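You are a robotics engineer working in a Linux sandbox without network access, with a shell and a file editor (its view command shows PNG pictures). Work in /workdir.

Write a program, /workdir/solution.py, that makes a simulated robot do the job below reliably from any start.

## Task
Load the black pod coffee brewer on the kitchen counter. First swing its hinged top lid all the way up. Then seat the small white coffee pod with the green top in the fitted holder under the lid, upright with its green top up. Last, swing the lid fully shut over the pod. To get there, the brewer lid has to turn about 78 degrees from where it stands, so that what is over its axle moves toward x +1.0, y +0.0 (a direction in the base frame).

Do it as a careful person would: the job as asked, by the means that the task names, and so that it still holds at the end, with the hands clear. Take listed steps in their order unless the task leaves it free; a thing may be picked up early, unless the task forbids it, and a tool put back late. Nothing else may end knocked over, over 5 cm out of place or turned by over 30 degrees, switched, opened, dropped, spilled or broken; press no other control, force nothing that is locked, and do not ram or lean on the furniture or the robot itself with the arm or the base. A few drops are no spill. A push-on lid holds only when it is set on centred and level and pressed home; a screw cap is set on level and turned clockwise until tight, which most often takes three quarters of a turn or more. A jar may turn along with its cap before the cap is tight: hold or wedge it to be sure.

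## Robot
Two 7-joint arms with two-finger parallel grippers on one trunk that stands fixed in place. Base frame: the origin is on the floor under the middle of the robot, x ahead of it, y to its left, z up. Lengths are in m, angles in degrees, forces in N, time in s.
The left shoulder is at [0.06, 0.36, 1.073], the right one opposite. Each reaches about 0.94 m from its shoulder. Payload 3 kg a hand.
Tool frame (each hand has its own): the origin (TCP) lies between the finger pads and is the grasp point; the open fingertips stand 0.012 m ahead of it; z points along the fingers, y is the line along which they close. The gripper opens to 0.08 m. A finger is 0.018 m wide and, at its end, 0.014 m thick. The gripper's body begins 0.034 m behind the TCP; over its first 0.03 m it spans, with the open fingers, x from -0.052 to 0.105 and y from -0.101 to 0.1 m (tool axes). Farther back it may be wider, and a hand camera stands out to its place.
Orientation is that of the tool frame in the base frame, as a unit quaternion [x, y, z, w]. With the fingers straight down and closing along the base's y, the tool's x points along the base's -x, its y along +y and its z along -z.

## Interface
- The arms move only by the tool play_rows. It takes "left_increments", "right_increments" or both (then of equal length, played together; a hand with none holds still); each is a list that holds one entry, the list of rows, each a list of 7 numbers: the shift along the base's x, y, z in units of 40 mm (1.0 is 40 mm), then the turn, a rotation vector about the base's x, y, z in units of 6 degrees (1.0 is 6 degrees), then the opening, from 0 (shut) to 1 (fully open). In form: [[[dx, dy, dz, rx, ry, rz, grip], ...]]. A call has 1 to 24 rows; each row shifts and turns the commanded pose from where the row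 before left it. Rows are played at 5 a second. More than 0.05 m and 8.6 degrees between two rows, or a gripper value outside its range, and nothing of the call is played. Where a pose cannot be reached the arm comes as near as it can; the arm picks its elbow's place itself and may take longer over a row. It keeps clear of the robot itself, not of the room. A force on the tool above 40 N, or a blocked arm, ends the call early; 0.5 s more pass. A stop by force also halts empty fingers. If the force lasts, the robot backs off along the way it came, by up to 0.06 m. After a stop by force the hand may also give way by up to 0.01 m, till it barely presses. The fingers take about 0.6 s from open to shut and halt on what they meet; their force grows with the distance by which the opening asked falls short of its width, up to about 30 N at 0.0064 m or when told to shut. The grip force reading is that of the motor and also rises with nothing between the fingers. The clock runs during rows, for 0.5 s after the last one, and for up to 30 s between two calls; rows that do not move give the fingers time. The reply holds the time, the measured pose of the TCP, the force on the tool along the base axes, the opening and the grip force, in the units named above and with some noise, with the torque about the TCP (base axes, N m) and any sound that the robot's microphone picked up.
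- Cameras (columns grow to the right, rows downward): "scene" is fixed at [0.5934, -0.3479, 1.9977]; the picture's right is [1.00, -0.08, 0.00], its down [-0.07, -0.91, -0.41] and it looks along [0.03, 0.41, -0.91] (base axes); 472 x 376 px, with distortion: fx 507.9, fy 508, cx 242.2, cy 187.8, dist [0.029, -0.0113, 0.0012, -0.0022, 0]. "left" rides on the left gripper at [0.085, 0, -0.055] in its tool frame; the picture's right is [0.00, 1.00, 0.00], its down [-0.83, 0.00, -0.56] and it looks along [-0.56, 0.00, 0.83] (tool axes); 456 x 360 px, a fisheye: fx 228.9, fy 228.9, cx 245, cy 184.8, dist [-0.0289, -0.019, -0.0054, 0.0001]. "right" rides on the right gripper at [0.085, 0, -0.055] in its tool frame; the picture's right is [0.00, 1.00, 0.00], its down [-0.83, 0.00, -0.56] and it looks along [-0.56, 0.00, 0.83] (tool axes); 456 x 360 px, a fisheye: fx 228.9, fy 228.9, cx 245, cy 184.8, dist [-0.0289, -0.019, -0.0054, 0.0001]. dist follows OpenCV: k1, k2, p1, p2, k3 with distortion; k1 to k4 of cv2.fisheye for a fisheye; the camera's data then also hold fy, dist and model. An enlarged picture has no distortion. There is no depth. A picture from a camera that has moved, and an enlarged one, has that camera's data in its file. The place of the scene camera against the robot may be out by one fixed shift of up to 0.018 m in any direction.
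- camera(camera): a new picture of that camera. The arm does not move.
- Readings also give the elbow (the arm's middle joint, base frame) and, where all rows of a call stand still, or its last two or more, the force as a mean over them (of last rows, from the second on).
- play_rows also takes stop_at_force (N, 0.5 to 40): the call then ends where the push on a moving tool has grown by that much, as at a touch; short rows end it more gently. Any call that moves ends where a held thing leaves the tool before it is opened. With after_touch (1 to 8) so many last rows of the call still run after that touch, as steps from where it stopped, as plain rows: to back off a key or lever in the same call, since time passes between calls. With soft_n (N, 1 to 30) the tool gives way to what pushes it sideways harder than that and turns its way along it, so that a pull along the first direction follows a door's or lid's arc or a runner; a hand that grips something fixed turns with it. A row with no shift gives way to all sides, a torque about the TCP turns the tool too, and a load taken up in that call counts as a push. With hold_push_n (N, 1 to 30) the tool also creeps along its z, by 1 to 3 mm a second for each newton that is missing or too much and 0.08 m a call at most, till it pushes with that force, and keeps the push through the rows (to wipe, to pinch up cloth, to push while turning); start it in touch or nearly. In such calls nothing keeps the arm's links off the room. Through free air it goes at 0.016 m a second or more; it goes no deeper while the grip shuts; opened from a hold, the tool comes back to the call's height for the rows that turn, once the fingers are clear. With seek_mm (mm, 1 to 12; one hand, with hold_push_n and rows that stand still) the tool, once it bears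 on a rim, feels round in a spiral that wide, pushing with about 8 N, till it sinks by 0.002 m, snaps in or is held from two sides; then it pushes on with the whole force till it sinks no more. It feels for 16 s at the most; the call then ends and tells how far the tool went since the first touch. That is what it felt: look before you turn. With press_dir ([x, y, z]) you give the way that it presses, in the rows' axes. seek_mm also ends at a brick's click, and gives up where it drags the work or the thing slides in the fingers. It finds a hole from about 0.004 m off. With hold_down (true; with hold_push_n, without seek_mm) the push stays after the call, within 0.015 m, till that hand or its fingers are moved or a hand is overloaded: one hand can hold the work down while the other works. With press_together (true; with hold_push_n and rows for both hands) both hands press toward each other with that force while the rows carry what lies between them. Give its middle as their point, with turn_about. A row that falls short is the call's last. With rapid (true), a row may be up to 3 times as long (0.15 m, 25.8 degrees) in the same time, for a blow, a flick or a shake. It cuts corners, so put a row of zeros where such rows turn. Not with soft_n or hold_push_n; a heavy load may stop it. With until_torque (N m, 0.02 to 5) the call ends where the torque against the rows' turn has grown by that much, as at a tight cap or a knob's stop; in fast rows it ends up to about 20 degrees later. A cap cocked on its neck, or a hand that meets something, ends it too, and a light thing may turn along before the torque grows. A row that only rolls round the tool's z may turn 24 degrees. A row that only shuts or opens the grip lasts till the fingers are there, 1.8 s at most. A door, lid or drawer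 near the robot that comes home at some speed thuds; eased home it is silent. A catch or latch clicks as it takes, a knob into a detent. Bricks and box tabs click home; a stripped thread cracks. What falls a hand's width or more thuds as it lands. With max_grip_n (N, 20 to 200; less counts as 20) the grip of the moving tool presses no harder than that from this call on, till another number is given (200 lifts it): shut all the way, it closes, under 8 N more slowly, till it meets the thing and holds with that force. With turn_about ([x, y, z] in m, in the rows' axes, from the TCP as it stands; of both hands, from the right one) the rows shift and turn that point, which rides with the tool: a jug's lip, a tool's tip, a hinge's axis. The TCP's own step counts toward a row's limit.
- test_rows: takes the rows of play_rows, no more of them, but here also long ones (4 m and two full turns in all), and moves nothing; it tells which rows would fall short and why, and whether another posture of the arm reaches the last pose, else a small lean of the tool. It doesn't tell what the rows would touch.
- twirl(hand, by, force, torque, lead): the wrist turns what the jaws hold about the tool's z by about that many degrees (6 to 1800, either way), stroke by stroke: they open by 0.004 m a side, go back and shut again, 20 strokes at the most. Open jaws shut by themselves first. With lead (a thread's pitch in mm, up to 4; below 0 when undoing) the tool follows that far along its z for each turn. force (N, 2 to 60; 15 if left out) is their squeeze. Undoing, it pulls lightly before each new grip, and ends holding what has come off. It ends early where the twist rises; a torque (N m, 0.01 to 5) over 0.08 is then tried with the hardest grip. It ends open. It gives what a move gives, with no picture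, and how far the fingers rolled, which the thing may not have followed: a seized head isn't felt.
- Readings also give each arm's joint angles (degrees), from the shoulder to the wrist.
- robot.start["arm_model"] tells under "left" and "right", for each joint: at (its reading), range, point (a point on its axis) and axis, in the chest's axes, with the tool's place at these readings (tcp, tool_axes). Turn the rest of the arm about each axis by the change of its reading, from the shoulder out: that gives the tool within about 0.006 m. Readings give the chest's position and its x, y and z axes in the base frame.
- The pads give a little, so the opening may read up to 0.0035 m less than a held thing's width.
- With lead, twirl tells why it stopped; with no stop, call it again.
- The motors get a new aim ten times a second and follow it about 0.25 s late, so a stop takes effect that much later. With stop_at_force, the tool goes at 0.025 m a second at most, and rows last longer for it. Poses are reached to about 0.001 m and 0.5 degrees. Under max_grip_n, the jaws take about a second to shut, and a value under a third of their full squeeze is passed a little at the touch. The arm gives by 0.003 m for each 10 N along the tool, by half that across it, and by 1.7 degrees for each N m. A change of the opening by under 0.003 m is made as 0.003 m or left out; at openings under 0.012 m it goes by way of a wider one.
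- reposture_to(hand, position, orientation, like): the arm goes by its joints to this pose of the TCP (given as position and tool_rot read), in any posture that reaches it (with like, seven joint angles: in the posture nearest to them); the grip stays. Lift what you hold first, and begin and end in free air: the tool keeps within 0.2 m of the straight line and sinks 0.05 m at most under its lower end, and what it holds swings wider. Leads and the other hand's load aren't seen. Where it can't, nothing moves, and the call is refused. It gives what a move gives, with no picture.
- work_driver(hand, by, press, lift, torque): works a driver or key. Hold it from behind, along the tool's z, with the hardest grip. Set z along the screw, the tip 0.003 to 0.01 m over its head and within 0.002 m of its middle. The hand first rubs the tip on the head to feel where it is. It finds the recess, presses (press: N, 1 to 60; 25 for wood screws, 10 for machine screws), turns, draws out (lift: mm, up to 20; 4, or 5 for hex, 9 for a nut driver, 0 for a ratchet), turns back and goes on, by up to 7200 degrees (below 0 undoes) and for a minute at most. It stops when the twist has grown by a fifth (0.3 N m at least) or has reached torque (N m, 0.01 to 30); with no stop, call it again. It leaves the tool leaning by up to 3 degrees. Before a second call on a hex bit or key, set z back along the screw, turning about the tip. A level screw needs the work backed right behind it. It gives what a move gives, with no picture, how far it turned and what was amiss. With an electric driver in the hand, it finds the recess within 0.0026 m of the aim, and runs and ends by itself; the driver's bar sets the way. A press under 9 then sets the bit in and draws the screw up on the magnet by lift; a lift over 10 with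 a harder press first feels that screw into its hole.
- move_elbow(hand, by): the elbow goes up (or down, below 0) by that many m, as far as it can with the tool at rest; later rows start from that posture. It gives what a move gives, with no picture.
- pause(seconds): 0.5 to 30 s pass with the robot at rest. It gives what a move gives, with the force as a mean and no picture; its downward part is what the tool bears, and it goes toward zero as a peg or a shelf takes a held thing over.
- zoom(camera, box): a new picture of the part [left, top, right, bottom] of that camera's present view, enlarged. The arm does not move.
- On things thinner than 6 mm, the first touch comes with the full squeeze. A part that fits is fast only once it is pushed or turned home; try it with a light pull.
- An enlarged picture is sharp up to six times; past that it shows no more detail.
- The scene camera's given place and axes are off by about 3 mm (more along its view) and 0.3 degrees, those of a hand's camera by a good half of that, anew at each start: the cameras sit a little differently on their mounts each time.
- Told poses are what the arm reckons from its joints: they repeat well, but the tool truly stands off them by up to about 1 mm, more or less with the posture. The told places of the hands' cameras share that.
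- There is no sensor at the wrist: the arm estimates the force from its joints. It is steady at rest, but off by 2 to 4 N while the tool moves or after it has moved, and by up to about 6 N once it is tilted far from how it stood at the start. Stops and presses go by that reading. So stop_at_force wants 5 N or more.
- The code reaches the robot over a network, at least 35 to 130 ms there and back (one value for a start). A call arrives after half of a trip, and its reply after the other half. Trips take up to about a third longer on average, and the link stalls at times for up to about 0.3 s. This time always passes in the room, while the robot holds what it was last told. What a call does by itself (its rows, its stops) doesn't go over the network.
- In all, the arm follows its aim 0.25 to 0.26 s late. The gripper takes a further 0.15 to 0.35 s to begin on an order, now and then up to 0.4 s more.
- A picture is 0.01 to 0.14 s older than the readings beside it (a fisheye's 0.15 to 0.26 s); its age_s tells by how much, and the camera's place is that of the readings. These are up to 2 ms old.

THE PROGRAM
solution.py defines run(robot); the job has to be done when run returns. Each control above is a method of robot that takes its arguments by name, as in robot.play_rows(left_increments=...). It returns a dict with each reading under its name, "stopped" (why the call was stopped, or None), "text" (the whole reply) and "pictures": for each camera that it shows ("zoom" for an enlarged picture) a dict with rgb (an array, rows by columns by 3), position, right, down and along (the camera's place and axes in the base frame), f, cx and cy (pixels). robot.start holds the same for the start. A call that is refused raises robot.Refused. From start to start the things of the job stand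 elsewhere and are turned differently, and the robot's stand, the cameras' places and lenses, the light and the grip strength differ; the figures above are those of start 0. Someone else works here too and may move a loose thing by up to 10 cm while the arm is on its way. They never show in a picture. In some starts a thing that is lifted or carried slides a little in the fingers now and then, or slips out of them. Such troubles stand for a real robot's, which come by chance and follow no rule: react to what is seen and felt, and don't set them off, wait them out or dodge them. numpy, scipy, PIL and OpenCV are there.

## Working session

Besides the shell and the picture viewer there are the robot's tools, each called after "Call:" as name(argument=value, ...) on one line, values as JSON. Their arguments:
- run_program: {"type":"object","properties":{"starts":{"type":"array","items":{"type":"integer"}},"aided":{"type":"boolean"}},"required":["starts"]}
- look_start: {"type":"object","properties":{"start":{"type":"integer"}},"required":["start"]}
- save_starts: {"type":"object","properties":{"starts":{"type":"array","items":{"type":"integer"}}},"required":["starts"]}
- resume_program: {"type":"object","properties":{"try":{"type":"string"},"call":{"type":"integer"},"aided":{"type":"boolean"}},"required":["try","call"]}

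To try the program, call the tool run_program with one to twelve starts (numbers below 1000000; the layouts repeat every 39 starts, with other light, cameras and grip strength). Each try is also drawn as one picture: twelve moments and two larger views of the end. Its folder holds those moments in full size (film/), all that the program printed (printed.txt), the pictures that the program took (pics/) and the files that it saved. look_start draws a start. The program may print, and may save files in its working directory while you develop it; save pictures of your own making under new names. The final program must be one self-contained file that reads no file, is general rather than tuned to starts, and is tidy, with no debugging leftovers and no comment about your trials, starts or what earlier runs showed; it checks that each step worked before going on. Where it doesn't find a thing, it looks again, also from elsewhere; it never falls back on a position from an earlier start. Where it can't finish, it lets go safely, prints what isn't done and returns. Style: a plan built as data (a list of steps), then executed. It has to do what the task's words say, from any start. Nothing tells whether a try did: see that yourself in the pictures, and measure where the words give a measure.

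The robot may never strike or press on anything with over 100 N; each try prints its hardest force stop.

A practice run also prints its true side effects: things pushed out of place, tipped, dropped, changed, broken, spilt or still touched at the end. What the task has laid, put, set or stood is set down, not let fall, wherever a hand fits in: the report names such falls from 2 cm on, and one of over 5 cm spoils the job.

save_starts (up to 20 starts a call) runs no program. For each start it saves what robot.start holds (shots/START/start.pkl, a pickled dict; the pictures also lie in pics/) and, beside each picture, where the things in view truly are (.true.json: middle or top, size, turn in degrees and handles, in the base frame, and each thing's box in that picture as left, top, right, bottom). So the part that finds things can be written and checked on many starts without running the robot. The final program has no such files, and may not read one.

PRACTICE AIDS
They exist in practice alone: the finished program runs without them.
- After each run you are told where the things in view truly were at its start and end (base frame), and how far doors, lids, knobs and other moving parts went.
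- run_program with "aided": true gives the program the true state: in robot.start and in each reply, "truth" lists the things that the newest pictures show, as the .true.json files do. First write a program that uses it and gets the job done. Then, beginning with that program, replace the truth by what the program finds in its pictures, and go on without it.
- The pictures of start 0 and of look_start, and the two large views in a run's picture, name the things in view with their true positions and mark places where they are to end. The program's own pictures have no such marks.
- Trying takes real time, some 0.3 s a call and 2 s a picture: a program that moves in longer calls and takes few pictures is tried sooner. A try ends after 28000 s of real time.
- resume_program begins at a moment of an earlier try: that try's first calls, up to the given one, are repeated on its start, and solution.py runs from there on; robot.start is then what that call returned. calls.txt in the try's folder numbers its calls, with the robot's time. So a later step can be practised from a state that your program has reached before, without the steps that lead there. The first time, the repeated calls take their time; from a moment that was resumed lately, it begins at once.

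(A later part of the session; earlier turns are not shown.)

```bash
cd /workdir && cat src/10_brewer.py src/20_pod.py
```

```text
# ---------------------------------------------------------------- the brewer

class Brewer:
    """The brewer's build and place. Its frame: on the counter under the hinge, x toward its back."""

    HINGE = np.array([0.0, 0.0, 0.262])
    GREEN_LAMP = np.array([-0.116, 0.0, 0.210])
    LAMP_SPACING = 0.02
    LAMP_SIZE = 0.006
    BAR = np.array([-0.139, 0.0, 0.001])
    BAR_RADIUS = 0.00525
    LID_UP = 80.0
    TRAY_HEIGHT = 0.027
    DECK_HEIGHT = 0.25
    HOLDER = np.array([-0.06, 0.0, 0.2])
    BODY_BOXES = np.array([
        [[-0.116, -0.070, 0.180], [0.060, 0.070, DECK_HEIGHT]],   # head
        [[-0.131, -0.056, 0.208], [-0.116, 0.056, 0.236]],        # button and dial
        [[-0.005, -0.075, 0.000], [0.200, 0.075, 0.280]],         # column and tank
        [[-0.135, -0.080, 0.000], [0.000, 0.080, TRAY_HEIGHT]]])  # drip tray
    LID_BOXES = np.array([
        [[-0.118, -0.065, -0.011], [0.005, 0.065, 0.011]],        # lid, about the hinge
        [[-0.145, -0.044, -0.005], [-0.118, 0.044, 0.007]]])      # handle

    def __init__(self, lamp, heading=0.0, lid=0.0):
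        self.lamp, self.heading, self.lid = np.array(lamp), heading, lid

    @property
    def counter_height(self):
        return self.lamp[2] - self.GREEN_LAMP[2]

    def at(self, local):
        return self.lamp + (np.asarray(local) - self.GREEN_LAMP) @ turn("z", self.heading).as_matrix().T

    def local(self, points):
        return self.GREEN_LAMP + (points - self.lamp) @ turn("z", self.heading).as_matrix()

    def bar(self, angle):
        return self.at(self.HINGE + turn("y", angle).apply(self.BAR))

    def bar_angle(self, point):
        arm = self.local(point) - self.HINGE
        return math.degrees(math.atan2(arm[2], -arm[0]) - math.atan2(self.BAR[2], -self.BAR[0]))

    def distance(self, points):
        """How far the points are from the brewer; below zero inside it."""
        body = self.local(points)
        lid = (body - self.HINGE) @ turn("y", self.lid).as_matrix()
        return np.minimum(box_distance(body, self.BODY_BOXES), box_distance(lid, self.LID_BOXES))

    def hides(self, point, eye):
        return self.distance(np.linspace(eye, point, 200)).min() < 0

    def resting_places(self, eye, ray, above):
        """Points of the ray that lie this far above the deck, the tray or the counter, with that height."""
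        for level, box in ((self.DECK_HEIGHT, 0), (self.TRAY_HEIGHT, 3), (0.0, None)):
            height = self.counter_height + level
            point = eye + ray * (height + above - eye[2]) / min(ray[2], -1e-3)
            supported = box is None or box_distance(self.local(point - above * UP), self.BODY_BOXES[[box]]) < 0.005
            if supported and not self.hides(point, eye):
                yield point, height


def box_distance(points, boxes):
    nearest = np.inf
    for low, high in boxes:
        beyond = np.maximum(low - points, points - high)
        outside = np.linalg.norm(np.maximum(beyond, 0), axis=-1)
        nearest = np.minimum(nearest, outside + np.minimum(beyond.max(axis=-1), 0))
    return nearest


def blobs(mask, least_area):
    """The middle and the area of each patch in the mask."""
    _, _, stats, middles = cv2.connectedComponentsWithStats(mask.astype(np.uint8))
    return [(middle, area) for middle, area in zip(middles[1:], stats[1:, cv2.CC_STAT_AREA]) if area >= least_area]


def meeting_point(lines):
    """The point nearest to all the lines, each an origin and a direction."""
    across = [np.eye(3) - np.outer(direction, direction) for _, direction in lines]
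    return np.linalg.solve(sum(across), sum(m @ origin for m, (origin, _) in zip(across, lines)))


def lamp_lines(view):
    """Two lines through the green lamp, from the sight of it and of the blue lamp over it; or None."""
    best, least_error = None, 1.0
    greens, blues = blobs(view.tint(1, 0, 2) > 0.2, 6), blobs(view.tint(2, 0, 1) > 0.15, 6)
    for (green, green_area), (blue, blue_area) in itertools.product(greens, blues):
        if np.linalg.norm(green - blue) < 5:
            continue
        to_green, to_blue = view.rays([green, blue])
        lines = [(view.origin, to_green), (view.origin - Brewer.LAMP_SPACING * UP, to_blue)]
        offset = meeting_point(lines) - view.origin
        distance = offset @ to_green
        if not 0.05 < distance < 1.0:
            continue
        sizes = np.sqrt(np.array([green_area, blue_area]) * 4 / math.pi) * distance / view.focal[0]
        error = max(np.linalg.norm(offset - distance * to_green) / 0.0015,
                    np.abs(np.log(sizes / Brewer.LAMP_SIZE)).max() / 0.6)
        if error < least_error:
            best, least_error = lines, error
    return best


def handle_likeness(view, brewer, angle):
    """How well the picture shows a light bar with two sharp edges before a black lid at this angle."""
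    def shades(points):
        return np.log(8 + np.stack([view.sample(view.rgb[..., c], points) for c in range(3)], axis=-1))

    middle, along = brewer.bar(angle), level_direction(brewer.heading + 90)
    across = Brewer.BAR_RADIUS * unit(np.cross(along, middle - view.origin))
    lines = middle + np.outer([-1.25, -0.75, 0, 0.75, 1.25], across)
    bar = shades(lines[:, None] + np.outer(np.linspace(-0.027, 0.027, 12), along))
    lid_front = list(itertools.product([-0.11], [-0.055, 0.055], [-0.004, 0, 0.004]))
    lid = shades(brewer.at(Brewer.HINGE + turn("y", angle).apply(lid_front)))
    edges = np.linalg.norm(np.median(bar[[1, 3]] - bar[[0, 4]], axis=1), axis=-1)
    return math.sqrt(edges.prod()) + 1.5 * (bar[1:4].mean() - np.percentile(lid.mean(axis=1), 70))


def heading_from_handle(view):
    """Which way the brewer faces, from a view down on its lamps and its shut lid's handle."""
    lamp, headings = meeting_point(lamp_lines(view)), np.arange(-30, 30.1, 0.5)
    scores = np.array([max(handle_likeness(view, Brewer(lamp, heading), angle) for angle in np.arange(-2, 2.1, 0.25))
                       for heading in headings])
    return float(np.average(headings, weights=np.maximum(scores - scores.max() + 0.5, 0)))


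# ---------------------------------------------------------------- the pod

UPRIGHT, LYING, INVERTED = 0, 90, 180
POD_LIKENESS, SURE_POD_LIKENESS = 0.55, 0.75


class Pod:
    """The pod's shape and place. Pitch tips its foot toward the heading; it grips best in line with that."""

    HEIGHT = 0.044
    GRIP_WIDTH = 0.03
    ROUND = np.array([level_direction(angle) for angle in range(0, 360, 20)])
    CUP = np.vstack([0.016 * ROUND - 0.022 * UP, 0.018 * ROUND - 0.018 * UP, 0.0218 * ROUND + 0.019 * UP])
    RIM = np.vstack([0.0243 * ROUND + 0.019 * UP, 0.0243 * ROUND + 0.022 * UP])
    TOP_RADIUS = 0.023
    TOP = TOP_RADIUS * ROUND + 0.022 * UP

    def __init__(self, centre, pitch, heading, support=-math.inf):
        self.centre, self.pitch, self.heading, self.support = np.array(centre), pitch, heading, support
        self.matrix = Rotation.from_euler("yz", [-pitch, heading], degrees=True).as_matrix()

    @classmethod
    def resting(cls, place, support, pitch, heading):
        height = cls.GRIP_WIDTH if pitch == LYING else cls.HEIGHT
        return cls([place[0], place[1], support + height / 2], pitch, heading, support)

    def rests_like(self, other):
        swing = wrapped(self.heading - other.heading, 360 if self.pitch == LYING else 90)
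        return self.pitch == other.pitch and (abs(swing) < 10 or self.pitch == INVERTED)

    def at(self, local):
        return self.centre + local @ self.matrix.T

    def mask(self, view, parts, scale=1.0):
        """How much of each pixel these convex parts of the pod cover."""
        canvas = np.zeros(view.rgb.shape[:2], np.uint8)
        for part in parts:
            points = self.at(part * scale)
            points[:, 2] = np.maximum(points[:, 2], self.support - (scale - 1) * self.GRIP_WIDTH / 2)
            corners = np.clip(view.project(points), -2000, 2000) * 16
            cv2.fillConvexPoly(canvas, cv2.convexHull(corners.astype(np.int32)), 255, cv2.LINE_AA, 4)
        return canvas.astype(np.float32) / 255

    def shows_top(self, view):
        return (view.origin - self.at(self.HEIGHT / 2 * UP)) @ self.matrix[:, 2] > 0


class PodMatcher:
    """Compares drawings of the pod with a close-up picture."""

    def __init__(self, view):
        self.sharp, self.view = view, view.halved()
        green = np.clip((self.view.tint(1, 0, 2) - 0.06) / 0.12, 0, 1)
        self.green = cv2.morphologyEx(green, cv2.MORPH_CLOSE, cv2.getStructuringElement(cv2.MORPH_ELLIPSE, (13, 13)))
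        pale = cv2.GaussianBlur(np.log(self.view.rgb.min(axis=-1) + 12), (0, 0), 0.8)
        ground = ndimage.percentile_filter(cv2.resize(pale, (19, 19), interpolation=cv2.INTER_AREA), 35, 11)
        lighter = pale - cv2.resize(ground, pale.shape[::-1])
        self.white = np.minimum(np.clip((lighter - 0.2) / 0.35, 0, 1), 1 - self.green)
        self.edges = np.tanh(np.hypot(*np.gradient(pale)) / 0.12)

    def score(self, pod):
        """About 1 for a perfect likeness, about 0 for none."""
        whole = pod.mask(self.view, [Pod.CUP, Pod.RIM])
        halo = pod.mask(self.view, [Pod.CUP, Pod.RIM], 1.3) - whole
        top = pod.mask(self.view, [Pod.TOP] if pod.shows_top(self.view) else [])
        outline = whole * (1 - whole)
        alike = np.vdot(whole - top, self.white - self.green) + np.vdot(top, 2 * self.green - 1)
        spilt = np.vdot(halo, 0.5 * self.white + self.green)
        return float(0.65 * (alike - spilt) / max(whole.sum(), 400)
                     + 0.35 * np.vdot(outline, self.edges) / max(outline.sum(), 10))

    def fit(self, build, steps, rounds=70):
        """The best of the pods build(*changes), with its score; steps are the first changes to try."""
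        corners = np.vstack([np.zeros(len(steps)), np.diag(steps)])
        best = optimize.minimize(lambda changes: -self.score(build(*changes)), corners[0], method="Nelder-Mead",
                                 options={"initial_simplex": corners, "maxfev": rounds})
        return -best.fun, build(*best.x)

    def refit(self, pod, rounds=70):
        def moved(dx, dy, swing=0.0):
            return Pod(pod.centre + [dx, dy, 0], pod.pitch, pod.heading + swing, pod.support)
        return self.fit(moved, [0.008, 0.008, 20] if pod.pitch == LYING else [0.008, 0.008], rounds)

    def resting_pod(self, place, support):
        """The pod that best explains the picture near this place, standing or lying, with its score."""
        attitudes = [(UPRIGHT, 0), (INVERTED, 0)] + [(LYING, heading) for heading in range(0, 360, 45)]
        rough = [self.refit(Pod.resting(place, support, *attitude), 35) for attitude in attitudes]
        rough.sort(key=lambda found: -found[0])
        score, pod = max((self.refit(pod) for _, pod in rough[:3]), key=lambda found: found[0])
        if pod.pitch == UPRIGHT:
            pod = Pod(pod.centre, UPRIGHT, self.lettering_heading(pod), support)
        return score, pod

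    def lettering_heading(self, pod):
        """The direction of the print on the top, which runs along the sides that the fingers hold best."""
        spots = np.mgrid[-0.019:0.019:60j, -0.019:0.019:60j].reshape(2, -1).T
        spots = spots[np.linalg.norm(spots, axis=1) < 0.019]
        points = pod.centre + np.column_stack([spots, np.full(len(spots), Pod.HEIGHT / 2)])
        pale = self.sharp.sample(self.sharp.rgb.min(axis=-1), points)
        letters = spots[pale >= np.percentile(pale, 90)]
        return heading_of(np.linalg.eigh(np.cov(letters.T))[1][:, 1])


def counter_colour(view, brewer):
    beside = np.mgrid[-0.13:0.05:10j, -0.4:0.4:40j, 0:0:1j].reshape(3, -1).T
    points = brewer.at(beside[np.abs(beside[:, 1]) > 0.1])
    return np.array([np.nanmedian(view.sample(view.rgb[..., c], points, np.nan)) for c in range(3)])


def pod_hints(view, brewer):
    """Places, each with its support's height, where a green or white patch has the pod's size. Green first."""
    green = view.tint(1, 0, 2) > 0.15
    white = view.rgb.min(axis=-1) > 2.2 * counter_colour(view, brewer).min()
    hints = []
    for mask, above, least in ((green, 0.035, 0.1), (white | green, 0.02, 0.45)):
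        for middle, area in sorted(blobs(mask, 8), key=lambda blob: -blob[1]):
            for place, support in brewer.resting_places(view.origin, view.rays(middle)[0], above):
                size = area / (Pod.HEIGHT * view.focal[0] / np.linalg.norm(place - view.origin)) ** 2
                x, y, _ = brewer.local(place)
                known = any(np.linalg.norm(place - other) < 0.04 for other, _ in hints)
                if least < size < 2.2 and -0.3 < x < 0.35 and abs(y) < 0.9 and not known:
                    hints.append((place, support))
    return hints
```

```bash
cd /workdir && cat src/30_room.py src/40_planner.py
```

```text
# ---------------------------------------------------------------- free space

def box_corners(xs, ys, zs):
    return [[*corner, 0.0] for corner in itertools.product(xs, ys, zs)]


# The hand as balls (x, y, z, radius) in the tool frame: body, camera, wrist, and then the open fingers.
HAND_BALLS = np.array(
    box_corners([-0.022, 0.022], np.linspace(-0.101, 0.101, 9), [-0.034])
    + box_corners([-0.03, 0.03], np.linspace(-0.101, 0.101, 7), [-0.065, -0.095])
    + box_corners([-0.052, 0.045, 0.065, 0.085, 0.105], [-0.02, 0.02], [-0.035, -0.075])
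    + [[0, 0, -0.14, 0.05], [0, 0, -0.185, 0.052], [0, 0, -0.23, 0.056]])
WITH_FINGERS = np.vstack([HAND_BALLS, [
    [0, side * y, z, radius] for side in (-1, 1)
    for y, z, radius in ((0.047, 0.002, 0.009), (0.052, -0.015, 0.011), (0.058, -0.03, 0.012))]])
WRIST_BEHIND_TCP = 0.207
WRIST_OFFSET = 0.088
ARM_LENGTH = 0.71


class Room:
    """The free space over the counter: the brewer is known, all else is carved out of pictures."""

    CELL = 0.01
    LOW, HIGH = np.array([-0.45, -0.9, 0.0]), np.array([0.3, 0.9, 0.34])
    TOP_THICKNESS = 0.03
    CUPBOARD_ROOM = np.array([[[0.05, -2.0, 0.32], [1.0, 2.0, 2.0]]])

    def __init__(self, brewer, views, pod=None):
        self.brewer = brewer
        axes = [np.arange(low, high, self.CELL) for low, high in zip(self.LOW, self.HIGH)]
        cells = np.stack(np.meshgrid(*axes, indexing="ij"), axis=-1)
        points = brewer.at(cells)
        free = np.any([view.sample(self.bare_counter(view), points) > 0.5 for view in views], axis=0)
        if pod:
            free |= np.all([view.sample(pod.mask(view, [Pod.CUP, Pod.RIM], 1.5), points) > 0.5 for view in views], axis=0)
        bare_rows = free[:, np.abs(axes[1]) < 0.45, 0].mean(axis=1) > 0.5
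        self.edge = axes[0][np.flatnonzero(~bare_rows & (axes[0] < -0.14)).max(initial=0)] + self.TOP_THICKNESS
        taken = np.logical_and.accumulate(~free, axis=2)
        taken[axes[0] < self.edge + 0.02] = False
        taken[~taken[:, :, 3]] = False
        taken[brewer.distance(points[:, :, 1]) < 0.03] = False
        self.clutter = (ndimage.distance_transform_edt(~taken) - 0.5) * self.CELL

    def bare_counter(self, view):
        shade = np.log((cv2.GaussianBlur(view.rgb, (0, 0), 0.8) + 8) / (counter_colour(view, self.brewer) + 8))
        light, hue = shade.mean(axis=-1), np.ptp(shade, axis=-1)
        bare = (light < 0.5) & (((light > -0.33) & (hue < 0.35)) | ((light > -0.7) & (hue < 0.14)))
        patches, _ = ndimage.label(ndimage.binary_opening(bare, iterations=2))
        return ((patches > 0) & (np.bincount(patches.ravel())[patches] > 300)).astype(np.float32)

    def gap(self, points):
        """How far the points are from everything but the counter's top."""
        local = self.brewer.local(points)
        cells = np.moveaxis((local - self.LOW) / self.CELL, -1, 0)
        clutter = ndimage.map_coordinates(self.clutter, cells, order=1, mode="nearest")
        return np.min([clutter, self.brewer.distance(points), box_distance(local, self.CUPBOARD_ROOM)], axis=0)

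    def inside_edge(self, points):
        return self.brewer.local(points)[..., 0] - self.edge

    def clear_spots(self):
        """Roomy places on the counter near the brewer to stand the pod on."""
        grid = np.mgrid[0.07:0.13:2j, -0.42:0.42:15j, 0.02:0.02:1j].reshape(3, -1).T
        spots = self.brewer.at(grid + [self.edge, 0, 0])
        room = np.minimum(self.gap(spots), 0.11)
        return spots[room >= room.max() - 0.015]

    def strain(self, hand, poses, shape=WITH_FINGERS):
        """A price for each pose, which rises as the hand nears things or its reach; over 100 is impossible."""
        matrices = rotation_of(poses).as_matrix()
        fingers = matrices[:, :, 2]
        wrist = poses[:, :3] - WRIST_BEHIND_TCP * fingers
        inward = hand.shoulder - wrist
        along = np.sum(inward * fingers, axis=1)
        across = np.linalg.norm(inward - along[:, None] * fingers, axis=1)
        reach = np.hypot(along, across - WRIST_OFFSET)
        forearm = wrist[:, None] + np.array([[0.09], [0.18]]) * unit(inward + 0.1 * UP)[:, None]
        balls = np.hstack([poses[:, None, :3] + shape[:, :3] @ matrices.transpose(0, 2, 1), forearm])
        radii = np.array([*shape[:, 3], 0.062, 0.062])
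        gap = (self.gap(balls) - radii).min(axis=1)
        height = (balls[..., 2] - radii).min(axis=1) - self.brewer.counter_height
        twist = np.abs(poses[:, 5] - hand.easy_twist(poses))
        price = ((np.maximum(0.035 - gap, 0) / 0.025) ** 2 + (np.maximum(0.012 - height, 0) / 0.015) ** 2
                 + (np.maximum(reach - 0.66, 0) / 0.06) ** 2 + (np.maximum(twist - 130, 0) / 30) ** 2)
        return price + 100 * ((gap < 0.002) | (height < 0.003) | (reach > ARM_LENGTH))

    def routes(self, hand, start, goal, laden=False):
        """Ways from one pose to another, the safest first. A carried pod is kept over the counter."""
        ends = np.array([start[:3], goal[:3]])
        paths = [[goal]]
        near, low, high = ends[:, 0].min(), ends[:, 2].min(), ends[:, 2].max()
        for x, y in itertools.product([*ends[:, 0], near - 0.06, near - 0.13],
                                      [*ends[:, 1], start[1] - 0.07, start[1] + 0.07, ends[:, 1].mean()]):
            for z in ((low + high) / 2, high, high + 0.06):
                paths.append([np.array([x, y, z, *(start[3:] + goal[3:]) / 2]), goal])
            paths.append([np.array([x, y, *start[2:]]), np.array([x, y, *goal[2:]]), goal])
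        allowance = self.strain(hand, np.array([start]))[0] // 100 * 100
        priced = []
        for path in paths:
            poses = subdivided([start, *path], 0.02, 10)
            strain = self.strain(hand, poses)
            strain[:4] = np.maximum(strain[:4] - allowance, 0)
            if laden:
                strain += np.clip((0.08 - self.inside_edge(poses[:, :3])) / 0.05, 0, 2)
                strain += 100 * (self.brewer.distance(poses[:, :3] - 0.025 * UP) < 0.03)
            if strain.max() < 100:
                priced.append((np.sum(0.2 + strain), path))
        return [path for _, path in sorted(priced, key=lambda entry: entry[0])]


# ---------------------------------------------------------------- choosing how to move the pod

# How a hand holds the pod: the TCP lies so far back from and above the pod's middle. The pod's
# pitch, and its heading less the hand's, say how the pod then rests.
Hold = namedtuple("Hold", "tilt roll back above pitch swing")
Transfer = namedtuple("Transfer", "price hand pick place hold seats")

LIFT = 0.06 * UP
FINGERS_ON_DECK = 0.015
EXTRA_MOVE_PRICE = 2.5


def holding_pose(hold, centre, heading):
    position = centre - hold.back * level_direction(heading) + hold.above * UP
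    return make_pose(position, hold.tilt, heading, hold.roll)


def ways_to_take(pod):
    """Each pose for taking the pod, with the hold by which to put it down again and a price for a skew grip.

    A pod that is not upright may be tipped over its far side: the hand then rolls half a turn.
    """
    lying = pod.pitch == LYING
    for quarter, skew, tilt, roll in itertools.product(
            range(0, 360, 90), [0] if lying else [0, -12, 12, -24, 24], (5, 20, 30, 35, 40, 50), (0, 180)):
        heading, price = pod.heading + quarter + skew, (skew / 24) ** 2
        hold = Hold(tilt, roll, 0.003, 0.008 if lying else 0.025, pod.pitch, -quarter if lying else 0)
        yield holding_pose(hold, pod.centre, heading), hold, price
        if tilt >= 40 and (pod.pitch == INVERTED or lying and quarter == 0):
            back, above = (0.025, 0.010) if lying else (0.010, 0.025)
            tipped = Hold(90 - tilt, 180 - roll, above, back, pod.pitch - 90, 0 if lying else 180)
            yield holding_pose(hold._replace(back=back, above=above), pod.centre, heading), tipped, price


def fit_for_holder(hold):
    return hold.pitch == UPRIGHT and hold.roll == 0 and hold.tilt >= 30


def over_holder(brewer, place):
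    """Where the hand waits before it goes down into the holder: clear of the lid, the pod clear of the deck."""
    return shifted(place, 0.05 * UP - 0.02 * level_direction(brewer.heading))


class Planner:
    """Prices the ways to bring the pod to the holder, or to a place and attitude from which it can get there."""

    def __init__(self, room, hands):
        self.room, self.brewer, self.hands = room, room.brewer, hands
        self.spots = room.clear_spots()
        self.seatings, self.standings, self.price_onward = map(
            functools.cache, (self.seatings, self.standings, self.price_onward))

    def priced(self, hand, poses, lift=LIFT, shape=WITH_FINGERS):
        """The poses as the hand would take them up, with the price of coming straight down to each."""
        poses = hand.unwound(poses)
        strain = np.max([self.room.strain(hand, shifted(poses, share * lift), shape) for share in (0, 0.5, 1)], axis=0)
        easy_lean = unit(poses[:, :2] - hand.shoulder[:2]) * np.linalg.norm(poses[:, 3:5], axis=1, keepdims=True)
        return poses, strain + np.sum((poses[:, 3:5] - easy_lean) ** 2, axis=1) / 45 ** 2

    def seatings(self, hand, hold):
        """The best (price, pose, True) for seating the pod with this hold."""
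        if not fit_for_holder(hold):
            return []
        height = Brewer.DECK_HEIGHT + FINGERS_ON_DECK - hold.above
        centre = self.brewer.at([*Brewer.HOLDER[:2], height])
        swings = np.arange(-20, 21, 5)
        poses = [holding_pose(hold, centre, self.brewer.heading + swing) for swing in swings]
        poses, prices = self.priced(hand, poses, 0.035 * UP, HAND_BALLS)
        prices += (swings / 20) ** 2
        return [(prices.min(), poses[prices.argmin()], True)]

    def standings(self, hand, hold):
        """The best few (price, pose, False) for putting the pod on the counter, with the price of going on."""
        places = list(itertools.product(range(len(self.spots)), range(-105, 106, 15)))
        poses = [holding_pose(hold, self.pod_on_spot(spot, hold.pitch, 0).centre, heading) for spot, heading in places]
        poses, prices = self.priced(hand, poses)
        for index in np.flatnonzero(prices < 100):
            spot, heading = places[index]
            period = 360 if hold.pitch == LYING else 90
            prices[index] += EXTRA_MOVE_PRICE + self.price_onward(spot, hold.pitch, (heading + hold.swing) % period)
        return [(prices[index], poses[index], False) for index in np.argsort(prices)[:2]]

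    def pod_on_spot(self, spot, pitch, heading):
        return Pod.resting(self.spots[spot], self.brewer.counter_height, pitch, heading)

    def price_onward(self, spot, pitch, heading):
        pod = self.pod_on_spot(spot, pitch, heading)
        guess = EXTRA_MOVE_PRICE * (3 + pitch / 90 + (pitch == LYING) * abs(wrapped(heading)) / 180)
        return min([guess] + [transfer.price for transfer in self.transfers(pod, seat_only=True)])

    def transfers(self, pod, seat_only=False):
        """All possible next moves of the pod, the cheapest first."""
        ways = [way for way in ways_to_take(pod) if fit_for_holder(way[1]) or not seat_only]
        found = []
        for hand in self.hands if ways else []:
            picks, prices = self.priced(hand, [pose for pose, _, _ in ways])
            for pick, pick_price, (_, hold, skew_price) in zip(picks, prices, ways):
                if pick_price < 100:
                    places = self.seatings(hand, hold) + ([] if seat_only else self.standings(hand, hold))
                    found += [Transfer(pick_price + skew_price + price, hand, pick, place, hold, seats)
                              for price, place, seats in places if price < 100]
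        return sorted(found, key=lambda transfer: transfer.price)
```

```bash
cd /workdir && cat src/50_job.py
```

```text
# ---------------------------------------------------------------- the job

class Job:
    """What is known about the kitchen, and the actions and checks of which the plan is made."""

    def __init__(self, robot):
        self.hands = [Hand(robot, "left"), Hand(robot, "right")]
        self.scene = Camera(robot, "scene")
        self.brewer = self.room = self.lid_hand = self.carried = None
        self.lamp_sights = []
        self.height_felt = False
        self.false_pods = []

    # ------------------------------------------------------------ getting about

    def way(self, hand, start, goal, laden=False, before=(), after=()):
        """A free path from start to goal that the arm can follow, with the poses before and after it; or None."""
        for path in self.room.routes(hand, start, goal, laden)[:4]:
            if hand.can_follow([*before, *path, *after]):
                return path
        return None

    def go(self, hand, goal, laden=False):
        """Takes the hand to a pose, with the other hand out of the way."""
        for other in self.hands:
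            if other is not hand:
                self.park(other)
        path = self.way(hand, hand.pose, goal, laden)
        if not path:
            raise Trouble(f"no free way for the {hand.name} hand")
        hand.move(*path)

    def park(self, hand):
        if hand.is_at(hand.lookout):
            return
        path = self.room and self.way(hand, hand.pose, hand.lookout)
        hand.move(*(path or [np.array([*hand.lookout[:2], *hand.pose[2:]]), hand.lookout]))

    def clear_hands(self):
        for hand in self.hands:
            self.park(hand)

    def hands_are_clear(self):
        return all(hand.is_at(hand.lookout) for hand in self.hands)

    def let_go(self):
        """Stands a held pod on the counter, frees the fingers and takes the hands away."""
        if self.carried:
            with contextlib.suppress(Trouble):
                hand, hold = self.carried.hand, self.carried.hold
                self.check_grip(hand)
                place = Planner(self.room, [hand]).standings(hand, hold)[0][1]
                self.go(hand, shifted(place, LIFT), laden=True)
                self.put_down(hand, place)
            self.carried = None
        for hand in self.hands:
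            with contextlib.suppress(Trouble):
                if not hand.is_at(hand.lookout):
                    hand.set_opening(max(hand.opening + 0.012, 0.024))
                    hand.feel(backed(hand.pose, 0.05), force=15, step=0.01)
                    self.park(hand)

    # ------------------------------------------------------------ finding the brewer

    def find_brewer(self):
        self.clear_hands()
        self.lamp_sights = self.search_lamps()
        self.brewer = Brewer(meeting_point(self.lamp_sights))
        self.lid_hand = hand = min(self.hands, key=lambda hand: np.linalg.norm(hand.shoulder - self.brewer.lamp))
        self.room = Room(self.brewer, [hand.camera.look() for hand in self.hands])
        self.go(hand, make_pose(self.brewer.at([-0.2, 0, 0.365]), 30))
        self.brewer.heading = heading_from_handle(self.sight_lamps(hand))

    def search_lamps(self):
        for shift in ([0, 0, 0], [0.06, 0, -0.06], [0, 0.1, -0.12], [0, -0.1, -0.12]):
            for hand in reversed(self.hands):
                hand.move(shifted(hand.lookout, shift))
                for heading in (0, 35, -35):
                    ahead = hand.pose[:3] + 0.35 * level_direction(heading) - 0.2 * UP
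                    lines = lamp_lines(hand.camera.close_up(ahead, 0.22))
                    if lines:
                        hand.move(hand.lookout)
                        return lines
                hand.move(hand.lookout)
        raise Trouble("the brewer is not in sight")

    def sight_lamps(self, hand):
        """Adds another sight of the lamps to those that fix the brewer's place; returns the picture."""
        view = hand.camera.close_up(self.brewer.at([-0.125, 0, 0.24]), 0.08)
        lines = lamp_lines(view)
        if not lines:
            raise Trouble("the brewer's lamps are not where they were")
        self.lamp_sights += lines
        self.brewer.lamp = meeting_point(self.lamp_sights)
        return view

    def follow_brewer(self, hand):
        """Moves the known place of the brewer, along the counter, to where this hand's camera sees it."""
        lines = lamp_lines(hand.camera.close_up(self.brewer.lamp, 0.06)) or lamp_lines(hand.camera.look())
        if not lines:
            raise Trouble("the brewer's lamps are not in sight")
        height = self.brewer.lamp[2]
        self.brewer.lamp = np.mean([eye + ray * (height - eye[2]) / ray[2] for eye, ray in lines], axis=0)

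    def brewer_is_found(self):
        return len(self.lamp_sights) > 2

    # ------------------------------------------------------------ the lid

    def handle_pose(self, angle, back=0.005):
        """Fingers above and below the handle's bar, nearly level when the lid is shut."""
        tilt = 80 - 22 * angle / Brewer.LID_UP
        return backed(make_pose(self.brewer.bar(angle), tilt, self.brewer.heading, 90 * self.lid_hand.side), back)

    def handle_arc(self, start, end, spacing):
        return [self.handle_pose(angle) for angle in np.linspace(start, end, 2 + int(abs(end - start) / spacing))]

    def angle_in_hand(self):
        return self.brewer.bar_angle(backed(self.lid_hand.pose, -0.005)[:3])

    def face_handle(self):
        """Goes before the handle and returns the lid's angle: as it was last felt, unless the picture differs."""
        hand, brewer = self.lid_hand, self.brewer
        hand.asked_opening = 0.024
        for _ in range(3):
            expected = brewer.lid
            if not hand.is_at(self.handle_pose(expected, 0.06)):
                self.go(hand, self.handle_pose(expected, 0.06))
            if not self.height_felt and expected < 5:
                self.sight_lamps(hand)
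            view = hand.camera.look()
            seen = max(np.arange(-3, 85, 0.25),
                       key=lambda angle: handle_likeness(view, brewer, angle) - 0.025 * abs(angle - expected))
            if abs(seen - expected) < 4:
                break
            brewer.lid = float(np.clip(seen, 0, Brewer.LID_UP))
        return brewer.lid

    def take_handle(self):
        """Closes the fingers loosely round the bar, so that it can turn and slide between them."""
        hand, angle = self.lid_hand, self.face_handle()
        if hand.feel(self.handle_pose(angle), force=10, step=0.015):
            raise Trouble("the fingers met something on their way to the handle")
        if not self.height_felt and angle == 0:
            self.feel_height()
        width = hand.set_opening(0)
        if not 0.007 < width < 0.014:
            raise Trouble("the handle is not between the fingers")
        hand.set_opening(width + 0.004)
        return angle

    def feel_height(self):
        """Rests the upper finger on the bar: that tells the brewer's height better than the cameras do."""
        hand, centred = self.lid_hand, self.handle_pose(0)
        if not hand.feel(shifted(centred, -0.016 * UP), force=6, step=0.002):
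            raise Trouble("the handle is not under the finger")
        error = hand.pose[2] - centred[2] + hand.opening / 2 - Brewer.BAR_RADIUS + 0.0007
        self.brewer.lamp = self.brewer.lamp + np.clip(error, -0.006, 0.006) * UP
        self.height_felt = True
        hand.move(self.handle_pose(0))

    def swing_lid(self, start, end):
        """Leads the handle along its arc to just short of the end."""
        try:
            if abs(end - start) > 10:
                self.lid_hand.move(*self.handle_arc(start, end - math.copysign(9, end - start), 4), step=0.012)
        finally:
            self.brewer.lid = float(np.clip(self.angle_in_hand(), 0, Brewer.LID_UP))

    def open_lid(self):
        hand = self.lid_hand
        self.swing_lid(self.take_handle(), Brewer.LID_UP)
        for force in (6, 10, 18):
            hand.feel(*self.handle_arc(self.angle_in_hand(), Brewer.LID_UP + 6, 1), force=force)
            if self.angle_in_hand() > Brewer.LID_UP - 2:
                break
        eased = self.angle_in_hand() - 0.7
        self.brewer.lid = min(eased, Brewer.LID_UP)
        hand.move(self.handle_pose(eased))
        hand.move(self.handle_pose(eased, 0.06), step=0.012)

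    def close_lid(self):
        hand = self.lid_hand
        self.swing_lid(self.take_handle(), 0)
        for force in (15, 28):
            hand.feel(*self.handle_arc(self.angle_in_hand(), -5, 1), force=force)
            if hand.heard_click and self.angle_in_hand() < 0.5:
                break
        self.brewer.lid = max(self.angle_in_hand(), 0.0)
        hand.move(self.handle_pose(self.brewer.lid))
        hand.set_opening(0.024)
        hand.move(self.handle_pose(self.brewer.lid, 0.06), step=0.02)

    def lid_is_up(self):
        return self.face_handle() > Brewer.LID_UP - 2.5

    def lid_is_shut(self):
        return self.face_handle() < 1

    # ------------------------------------------------------------ finding the pod

    def sights(self, views):
        """Cameras with their pictures of the counter: those at hand first, then from other places."""
        yield from zip([hand.camera for hand in self.hands], views)
        yield self.scene, self.scene.look()
        for hand, aside in itertools.product(self.hands, (0.22, 0.45)):
            with contextlib.suppress(Trouble):
                self.go(hand, make_pose(self.brewer.at([-0.2, aside * hand.side, 0.3]), 15))
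                yield hand.camera, hand.camera.look()

    def examine(self, camera, place, support):
        """The pod that a close-up of this place shows best, with its score."""
        return PodMatcher(camera.close_up(place, 0.075)).resting_pod(place, support)

    def find_pod(self):
        """Finds the pod and maps the counter round it."""
        self.clear_hands()
        views = [hand.camera.look() for hand in self.hands]
        best_score, best = POD_LIKENESS, None
        for count, (camera, view) in enumerate(self.sights(views)):
            for place, support in pod_hints(view, self.brewer)[:6]:
                score, pod = self.examine(camera, place, support)
                score -= 0.15 * sum(np.linalg.norm(pod.centre - false) < 0.03 for false in self.false_pods)
                if score > best_score:
                    best_score, best = score, pod
                if best_score > SURE_POD_LIKENESS:
                    break
            if best_score > SURE_POD_LIKENESS or best and count >= 2:
                self.room = Room(self.brewer, views, best)
                return best
        raise Trouble("the pod is not in sight")

    # ------------------------------------------------------------ moving the pod

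    def plan_transfer(self, pod):
        """The cheapest next move of the pod that the arm can really make, with the way to its beginning."""
        for transfer in Planner(self.room, self.hands).transfers(pod)[:30]:
            hand, above = transfer.hand, shifted(transfer.pick, LIFT)
            approach = self.way(hand, hand.pose, above, after=[transfer.pick])
            if approach and self.way(hand, above, self.waiting_pose(transfer), True,
                                     [*approach, transfer.pick, above], [transfer.place]):
                return transfer
        raise Trouble("no hand can take the pod where it is")

    def waiting_pose(self, transfer):
        return over_holder(self.brewer, transfer.place) if transfer.seats else shifted(transfer.place, LIFT)

    def pick_up(self, pod):
        """Takes the pod, following it if it is not where it was seen; returns the transfer that has begun."""
        for _ in range(3):
            transfer = self.plan_transfer(pod)
            hand = transfer.hand
            hand.asked_opening = FULL_OPENING
            self.go(hand, shifted(transfer.pick, LIFT))
            score, seen = self.examine(hand.camera, pod.centre, pod.support)
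            if score < POD_LIKENESS:
                self.false_pods.append(pod.centre)
                raise Trouble("the pod is no longer where it was seen")
            shift, planned, pod = seen.centre - pod.centre, pod, seen
            if pod.rests_like(planned) and np.linalg.norm(shift) < 0.015:
                break
        else:
            raise Trouble("the pod does not stay in place")
        pick = shifted(transfer.pick, shift)
        hand.move(shifted(pick, LIFT))
        if hand.feel(pick, force=8, step=0.01) and hand.pose[2] > pick[2] + 0.003:
            raise Trouble("the hand met something on its way down to the pod")
        hand.set_opening(0)
        self.carried = transfer
        self.check_grip(hand)
        hand.move(shifted(pick, LIFT), step=0.015)
        return transfer

    def check_grip(self, hand):
        if not 0.024 < hand.set_opening(0) < 0.048:
            raise Trouble("the pod is not in the hand")

    def release(self, hand):
        hand.move(shifted(hand.pose, 0.001 * UP))
        width = hand.opening
        hand.set_opening(width + 0.003)
        hand.set_opening(width + 0.022)
        self.carried = None

    def put_down(self, hand, place):
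        """Lowers the pod till it touches the counter, and lets go of it."""
        hand.move(shifted(place, 0.02 * UP), step=0.015)
        hand.feel(shifted(place, -0.008 * UP), force=6, step=0.002)
        self.release(hand)
        hand.move(shifted(place, LIFT), step=0.015)

    def held_pod(self, hand, hold):
        """The pod as it really hangs in the fingers."""
        heading = heading_of(hand.pose[3:5])
        centre = hand.pose[:3] + hold.back * level_direction(heading) - hold.above * UP
        matcher = PodMatcher(hand.camera.close_up(centre, 0.06))
        pod = Pod(centre, UPRIGHT, heading)
        for _ in range(2):
            score, pod = matcher.fit(lambda dx, dy, dz, pitch: Pod(pod.centre + [dx, dy, dz], pod.pitch + pitch, heading),
                                     [0.005, 0.003, 0.005, 8], 150)
        if score < POD_LIKENESS or abs(pod.pitch) > 20:
            raise Trouble("the pod does not hang upright in the fingers")
        return pod

    def put_in_holder(self, hand, hold):
        """Lowers the pod into the holder till the fingers touch the deck, and lets go of it."""
        self.follow_brewer(hand)
        pod = self.held_pod(hand, hold)
        offset = rotation_of(hand.pose).inv().apply(pod.centre - hand.pose[:3])
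        seat = self.brewer.at(Brewer.HOLDER + Pod.HEIGHT / 2 * UP)
        pose = hand.pose.copy()
        pose[3:5] = unit(pose[3:5]) * np.clip(hold.tilt - pod.pitch, min(hold.tilt, 33), max(hold.tilt, 43))
        pose[:3] = seat - rotation_of(pose).apply(offset)
        depth = Brewer.DECK_HEIGHT - Brewer.HOLDER[2]
        hand.move(shifted(pose, (depth + 0.012) * UP), step=0.01)
        hand.feel(pose, force=6, step=0.003)
        if hand.pose[2] - pose[2] > depth - 0.018:
            hand.move(shifted(pose, (depth + 0.02) * UP))
            raise Trouble("the pod did not go into the holder")
        self.check_grip(hand)
        self.release(hand)
        hand.move(over_holder(self.brewer, hand.pose), step=0.015)

    def seat_pod(self):
        """Brings the pod to the holder, first standing it up or handing it on by way of the counter if need be."""
        for _ in range(5):
            transfer = self.pick_up(self.find_pod())
            hand = transfer.hand
            self.go(hand, self.waiting_pose(transfer), laden=True)
            self.check_grip(hand)
            if transfer.seats:
                return self.put_in_holder(hand, transfer.hold)
            self.put_down(hand, transfer.place)
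        raise Trouble("the pod cannot be brought to the holder")

    def pod_is_seated(self):
        """Whether the whole green top shows in the holder, level and at the depth of a seated pod."""
        hand, brewer = self.lid_hand, self.brewer
        self.go(hand, make_pose(brewer.at([-0.11, 0, 0.37]), 32, brewer.heading))
        self.follow_brewer(hand)
        top = brewer.at(Brewer.HOLDER + Pod.HEIGHT * UP)
        view = hand.camera.close_up(top, 0.07)
        spots = np.mgrid[-0.05:0.05:101j, -0.05:0.05:101j, 0:0:1j].transpose(1, 2, 3, 0)[:, :, 0]
        green = ndimage.binary_fill_holes(ndimage.binary_opening(view.sample(view.tint(1, 0, 2), top + spots) > 0.1))
        share = green.sum() * 0.001 ** 2 / (math.pi * Pod.TOP_RADIUS ** 2)
        return 0.7 < share < 1.2 and np.abs(spots[green].mean(axis=0)).max() < 0.013


# ---------------------------------------------------------------- the plan

Step = namedtuple("Step", "name act check tries")

PLAN = [
    Step("find the brewer", Job.find_brewer, Job.brewer_is_found, 3),
    Step("swing the lid all the way up", Job.open_lid, Job.lid_is_up, 3),
    Step("seat the pod upright in the holder", Job.seat_pod, Job.pod_is_seated, 8),
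    Step("swing the lid fully shut", Job.close_lid, Job.lid_is_shut, 3),
    Step("take the hands clear", Job.clear_hands, Job.hands_are_clear, 2),
]


def carry_out(job, step, refused):
    for _ in range(step.tries):
        for action in (step.act, step.check):
            try:
                outcome = action(job)
            except (Trouble, refused) as trouble:
                print(f"{step.name}: {trouble}")
                job.let_go()
                outcome = False
        if outcome:
            return True
    return False


def run(robot):
    job = Job(robot)
    for index, step in enumerate(PLAN):
        if not carry_out(job, step, robot.Refused):
            job.let_go()
            print("Not done:", "; ".join(rest.name for rest in PLAN[index:-1] or [step]))
            return
    print("Done: the pod is seated and the lid is shut.")
```

```bash
cd /workdir && cat dev/spy.py dev/main.py dev/lib.py dev/log.sh dev/t_plan.py dev/t_hint.py dev/mont.py; ls runs/013_start9 | head -150 | tr '\n' ' '
```

```text
# ======== development harness
import pickle as _pk, time as _time
class Spy:
    def __init__(s, robot):
        s._r = robot; s.start = robot.start; s.Refused = robot.Refused; s.n = 0; s.truth = {}; s.log = open('log.txt', 'w'); s.tag = ''; s.last = robot.start
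        s._note(robot.start)
    def _note(s, r):
        T = r.get('truth') or []
        if isinstance(T, dict): T = T.get('things', [])
        for t in T:
            k = {'brewer lid': 'lid', 'decaf coffee pod': 'pod'}.get(t['name'])
            if k: s.truth[k] = t
    def say(s, *a):
        print(*a, file=s.log); s.log.flush()
    def brief(s):
        l, p = s.truth.get('lid'), s.truth.get('pod')
        return f"lid {l and (l['now'], l['pivot'])} pod {p and (p['centre'], p['tilt'], p['yaw'])}"
    def __getattr__(s, name):
        f = getattr(s._r, name)
        def call(**kw):
            r = f(**kw); s._note(r); s.n += 1
            if name in ('camera', 'zoom'):
                p = dict(list(r['pictures'].values())[0]); p['truth'] = dict(s.truth); p['readings'] = {k: v for k, v in s.last.items() if k.startswith(('left_', 'right_'))}
                fn = f"p{s.n:03d}_{kw['camera']}_{name}{'_' + s.tag if s.tag else ''}.pkl"; _pk.dump(p, open(fn, 'wb')); s.say(s.n, fn, kw.get('box', ''))
            elif name == 'test_rows':
                s.say(s.n, 'test', list(kw)[0][:5], 'OK' if 'every row is in reach' in r else r['text'][:300].replace('\n', ' | '))
            else:
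                s.last = r; h = 'left' if 'left_increments' in kw else 'right'; rows = kw.get(h + '_increments', [[]])[0]
                s.say(s.n, 't', r['clock'], h, len(rows), {k: v for k, v in kw.items() if 'incr' not in k}, r[h + '_position'], 'F', r[h + '_wrist_force'], 'op', r[h + '_opening'], 'q', np.round(r[h + '_joint angles']).astype(int).tolist(),
                      (r['stopped'] or '')[:60], [l for l in r['text'].split('\n') if 'heard' in l], s.brief())
            return r
        return call
_run = run
def run(robot):
    R = Spy(robot)
    def err(p):
        t = R.truth.get('pod')
        return f"pitch {p.pitch:.0f} h {p.heading:.0f} at {np.round(p.centre, 3)}" + (f" err {np.round((p.centre - t['centre']) * 1000, 1)} tilt {t['tilt']} yaw {t['yaw']}" if t else '')
    def wrap(cls, name, fmt, loud=False):
        f = getattr(cls, name)
        def g(*a, **k):
            old = R.tag; R.tag = name if name in ('held_pod', 'examine', 'face_handle', 'pod_is_seated') else old
            try: r = f(*a, **k)
            finally: R.tag = old
            m = f'# {name}: {fmt(r, *a)}'; R.say(m)
            if loud: print(m)
            return r
        setattr(cls, name, g)
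    wrap(Job, 'examine', lambda r, *a: f'{a[1].name} {r[0]:.2f} {err(r[1])}')
    wrap(Job, 'held_pod', lambda r, *a: err(r))
    wrap(Job, 'face_handle', lambda r, j: f'{r:.1f} {R.brief()} lamp {j.brewer.lamp.round(4)} head {j.brewer.heading:.1f}')
    wrap(Job, 'follow_brewer', lambda r, j, h: j.brewer.at([0, 0, 0]).round(4))
    wrap(Job, 'plan_transfer', lambda t, *a: f"{t.price:.1f} {t.hand.name[0]} {'SEAT' if t.seats else 'spot'} pick t{np.hypot(*t.pick[3:5]):.0f} h{heading_of(t.pick[3:5]):.0f} tw{t.pick[5]:.0f} place t{t.hold.tilt} h{heading_of(t.place[3:5]):.0f} tw{t.place[5]:.0f} pitch{t.hold.pitch}", True)
    wrap(Job, 'put_in_holder', lambda r, *a: R.brief())
    try: before(R)
    except NameError: pass
    _run(R)
import sys,glob,pickle,json,time,os
for _f in sorted(glob.glob('/workdir/src/*.py')): exec(compile(open(_f).read(),_f,'exec'))
from PIL import Image
np.set_printoptions(precision=3,suppress=True,linewidth=200)
def things(start): return json.load(open(glob.glob(f'/workdir/shots/{start%39}/pics/*scene.true.json')[0]))['things']
def all_things(start):
    out={}
    for f in glob.glob(f'/workdir/shots/{start%39}/pics/*.true.json'):
        for t in json.load(open(f))['things']: out[t['name']]=t
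    return out
def true_brewer(start):
    V=np.array(all_things(start)['brewer lid']['pivot']); return Brewer(V+Brewer.GREEN_LAMP-Brewer.HINGE)
def true_pod(start):
    t=all_things(start)['decaf coffee pod']; return Pod(t['centre'],0,t['yaw'],0.91)
def pk(f): return pickle.load(open(f,'rb'))
def overlay(m,pod):
    v=m.view; im=v.rgb.copy(); w=pod.mask(v,[Pod.CUP,Pod.RIM])>0.5; t=pod.mask(v,[Pod.TOP] if pod.shows_top(v) else [])>0.5
    cls=np.stack([m.white,np.maximum(m.white,m.green),m.white],-1)*255
    for a in(im,cls):
        a[w^ndimage.binary_erosion(w)]=(255,0,0); a[t^ndimage.binary_erosion(t)]=(0,0,255)
    return np.hstack([im,cls]).astype(np.uint8)
def sheet(ims,n,out):
    h=max(i.shape[0] for i in ims); w=max(i.shape[1] for i in ims); W=np.zeros((h*((len(ims)+n-1)//n),w*n,3),np.uint8)
    for k,i in enumerate(ims): W[h*(k//n):h*(k//n)+i.shape[0],w*(k%n):w*(k%n)+i.shape[1]]=i
    Image.fromarray(W).save(out)
#!/bin/sh
# condensed log
grep -v '\.pkl' "$1/log.txt" | grep -v 'test .* OK' | sed -E "s/ q \[[^]]*\]//; s/'max_grip_n': 20/g/; s/'stop_at_force'/F/; s/stopped in row ([0-9]+) \([a-z]+ hand\): /STOP\1 /; s/the force on the tool chan.{0,12}/force/; s/\[\] //; s/, / /g; s/right/r/; s/left/l/"
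exec(open('/workdir/dev/lib.py').read())
class FR: start=pk('/workdir/shots/0/start.pkl')
hands=[Hand(FR,'left'),Hand(FR,'right')]
def room_for(s,src=19):
    d=f'/workdir/runs/012_start{src}'; V=[View(pk(glob.glob(d+f'/*{c}_camera_lookout.pkl')[0])) for c in('left','right')]
    R=Room(true_brewer(src),V,true_pod(src)); R.brewer=true_brewer(s); R.brewer.lid=80; return R
def show(t):
    return f"{t.price:.1f} {t.hand.name[0]} {'SEAT' if t.seats else 'spot'} pick t{np.hypot(*t.pick[3:5]):.0f} h{heading_of(t.pick[3:5]):.0f} tw{t.pick[5]:.0f} place t{t.hold.tilt} h{heading_of(t.place[3:5]):.0f} tw{t.place[5]:.0f} pitch{t.hold.pitch}"
if __name__=='__main__':
  for s in range(39):
    R=room_for(s,18); P=true_pod(s); t=time.time(); T=Planner(R,hands).transfers(P); t1=time.time()-t
    l=R.brewer.local(P.centre)
    if not T: print(s,'NONE',l); continue
    b=T[0]; t=time.time(); r1=R.routes(b.hand,b.hand.lookout,shifted(b.pick,LIFT)); r2=R.routes(b.hand,shifted(b.pick,LIFT),over_holder(R.brewer,b.place) if b.seats else shifted(b.place,LIFT),True)
    print(s,np.round(R.brewer.at([0,0,0])[:2],3),np.round(l[:2],2),show(b),len(T),len(r1),len(r2),f'{t1:.1f}s {time.time()-t:.1f}s')
exec(open('/workdir/dev/lib.py').read())
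def rep(v,B,P):
    H=pod_hints(v,B); d=[np.linalg.norm((h[0]-P.centre)[:2]) for h in H]
    return f"{len(H)}:{int(np.argmin(d)) if d and min(d)<0.04 else '-'}({min(d)*1000 if d else 0:.0f})"
for d in sorted(glob.glob('/workdir/runs/012_start*')):
    s=int(d.split('start')[1]); B=true_brewer(s); P=true_pod(s)
    print(s,[rep(View(pk(glob.glob(d+f'/*{c}_camera_lookout.pkl')[0])),B,P) for c in('left','right','scene')])
for s in range(39):
    S=pk(f'/workdir/shots/{s}/start.pkl'); B=true_brewer(s); P=true_pod(s)
    print(s,*[rep(View(S['pictures'][c]),B,P) for c in('left','right','scene')],end=' | ')
print()
ims=[]
for s in(16,23,33):
    p=pk(f'/workdir/runs/010_start{s}/prez.pkl'); P=true_pod(s); m=PodMatcher(View(p)); t=time.time(); sc,q=m.resting_pod(P.centre+[0.01,-0.008,0],0.91)
    print(s,round(sc,2),q.pitch,(q.centre-P.centre)*1000,wrapped(q.heading-P.heading,90),time.time()-t); ims.append(overlay(m,q))
sheet(ims,3,'/tmp/o.png')
import sys,pickle,numpy as np
from PIL import Image
out=sys.argv[1]; n=int(sys.argv[2]); ims=[]
for f in sys.argv[3:]:
    im=Image.fromarray(pickle.load(open(f,'rb'))['rgb']) if f.endswith('pkl') else Image.open(f).convert('RGB')
    ims.append(im)
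w=max(i.width for i in ims);h=max(i.height for i in ims)
W=Image.new('RGB',(w*n,h*((len(ims)+n-1)//n)))
for k,i in enumerate(ims): W.paste(i,(w*(k%n),h*(k//n)))
W.save(out); print(W.size,[i.size for i in ims])
calls.txt film film.png log.txt p004_right_zoom.pkl p006_left_camera.pkl p007_right_camera.pkl p010_right_zoom.pkl p013_right_zoom_face_handle.pkl p014_right_camera_face_handle.pkl p024_right_camera_face_handle.pkl p027_left_camera.pkl p028_right_camera.pkl p029_left_zoom_examine.pkl p034_left_zoom_examine.pkl p049_right_zoom.pkl p050_right_zoom.pkl p053_left_camera.pkl p054_right_camera.pkl p055_left_zoom_examine.pkl p060_left_zoom_examine.pkl p073_right_zoom.pkl p074_right_zoom.pkl p077_left_camera.pkl p078_right_camera.pkl p079_left_zoom_examine.pkl p084_left_zoom_examine.pkl p101_left_camera.pkl p102_right_camera.pkl p103_left_zoom_examine.pkl p104_left_zoom_examine.pkl p105_left_zoom_examine.pkl p108_right_zoom.pkl p109_right_zoom.pkl p112_left_camera.pkl p113_right_camera.pkl p114_left_zoom_examine.pkl p120_right_zoom_examine.pkl p130_right_zoom.pkl p131_right_zoom_held_pod.pkl p141_right_zoom.pkl p142_right_zoom.pkl p145_right_camera_face_handle.pkl p154_right_camera_face_handle.pkl pics printed.txt solution.py 
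```

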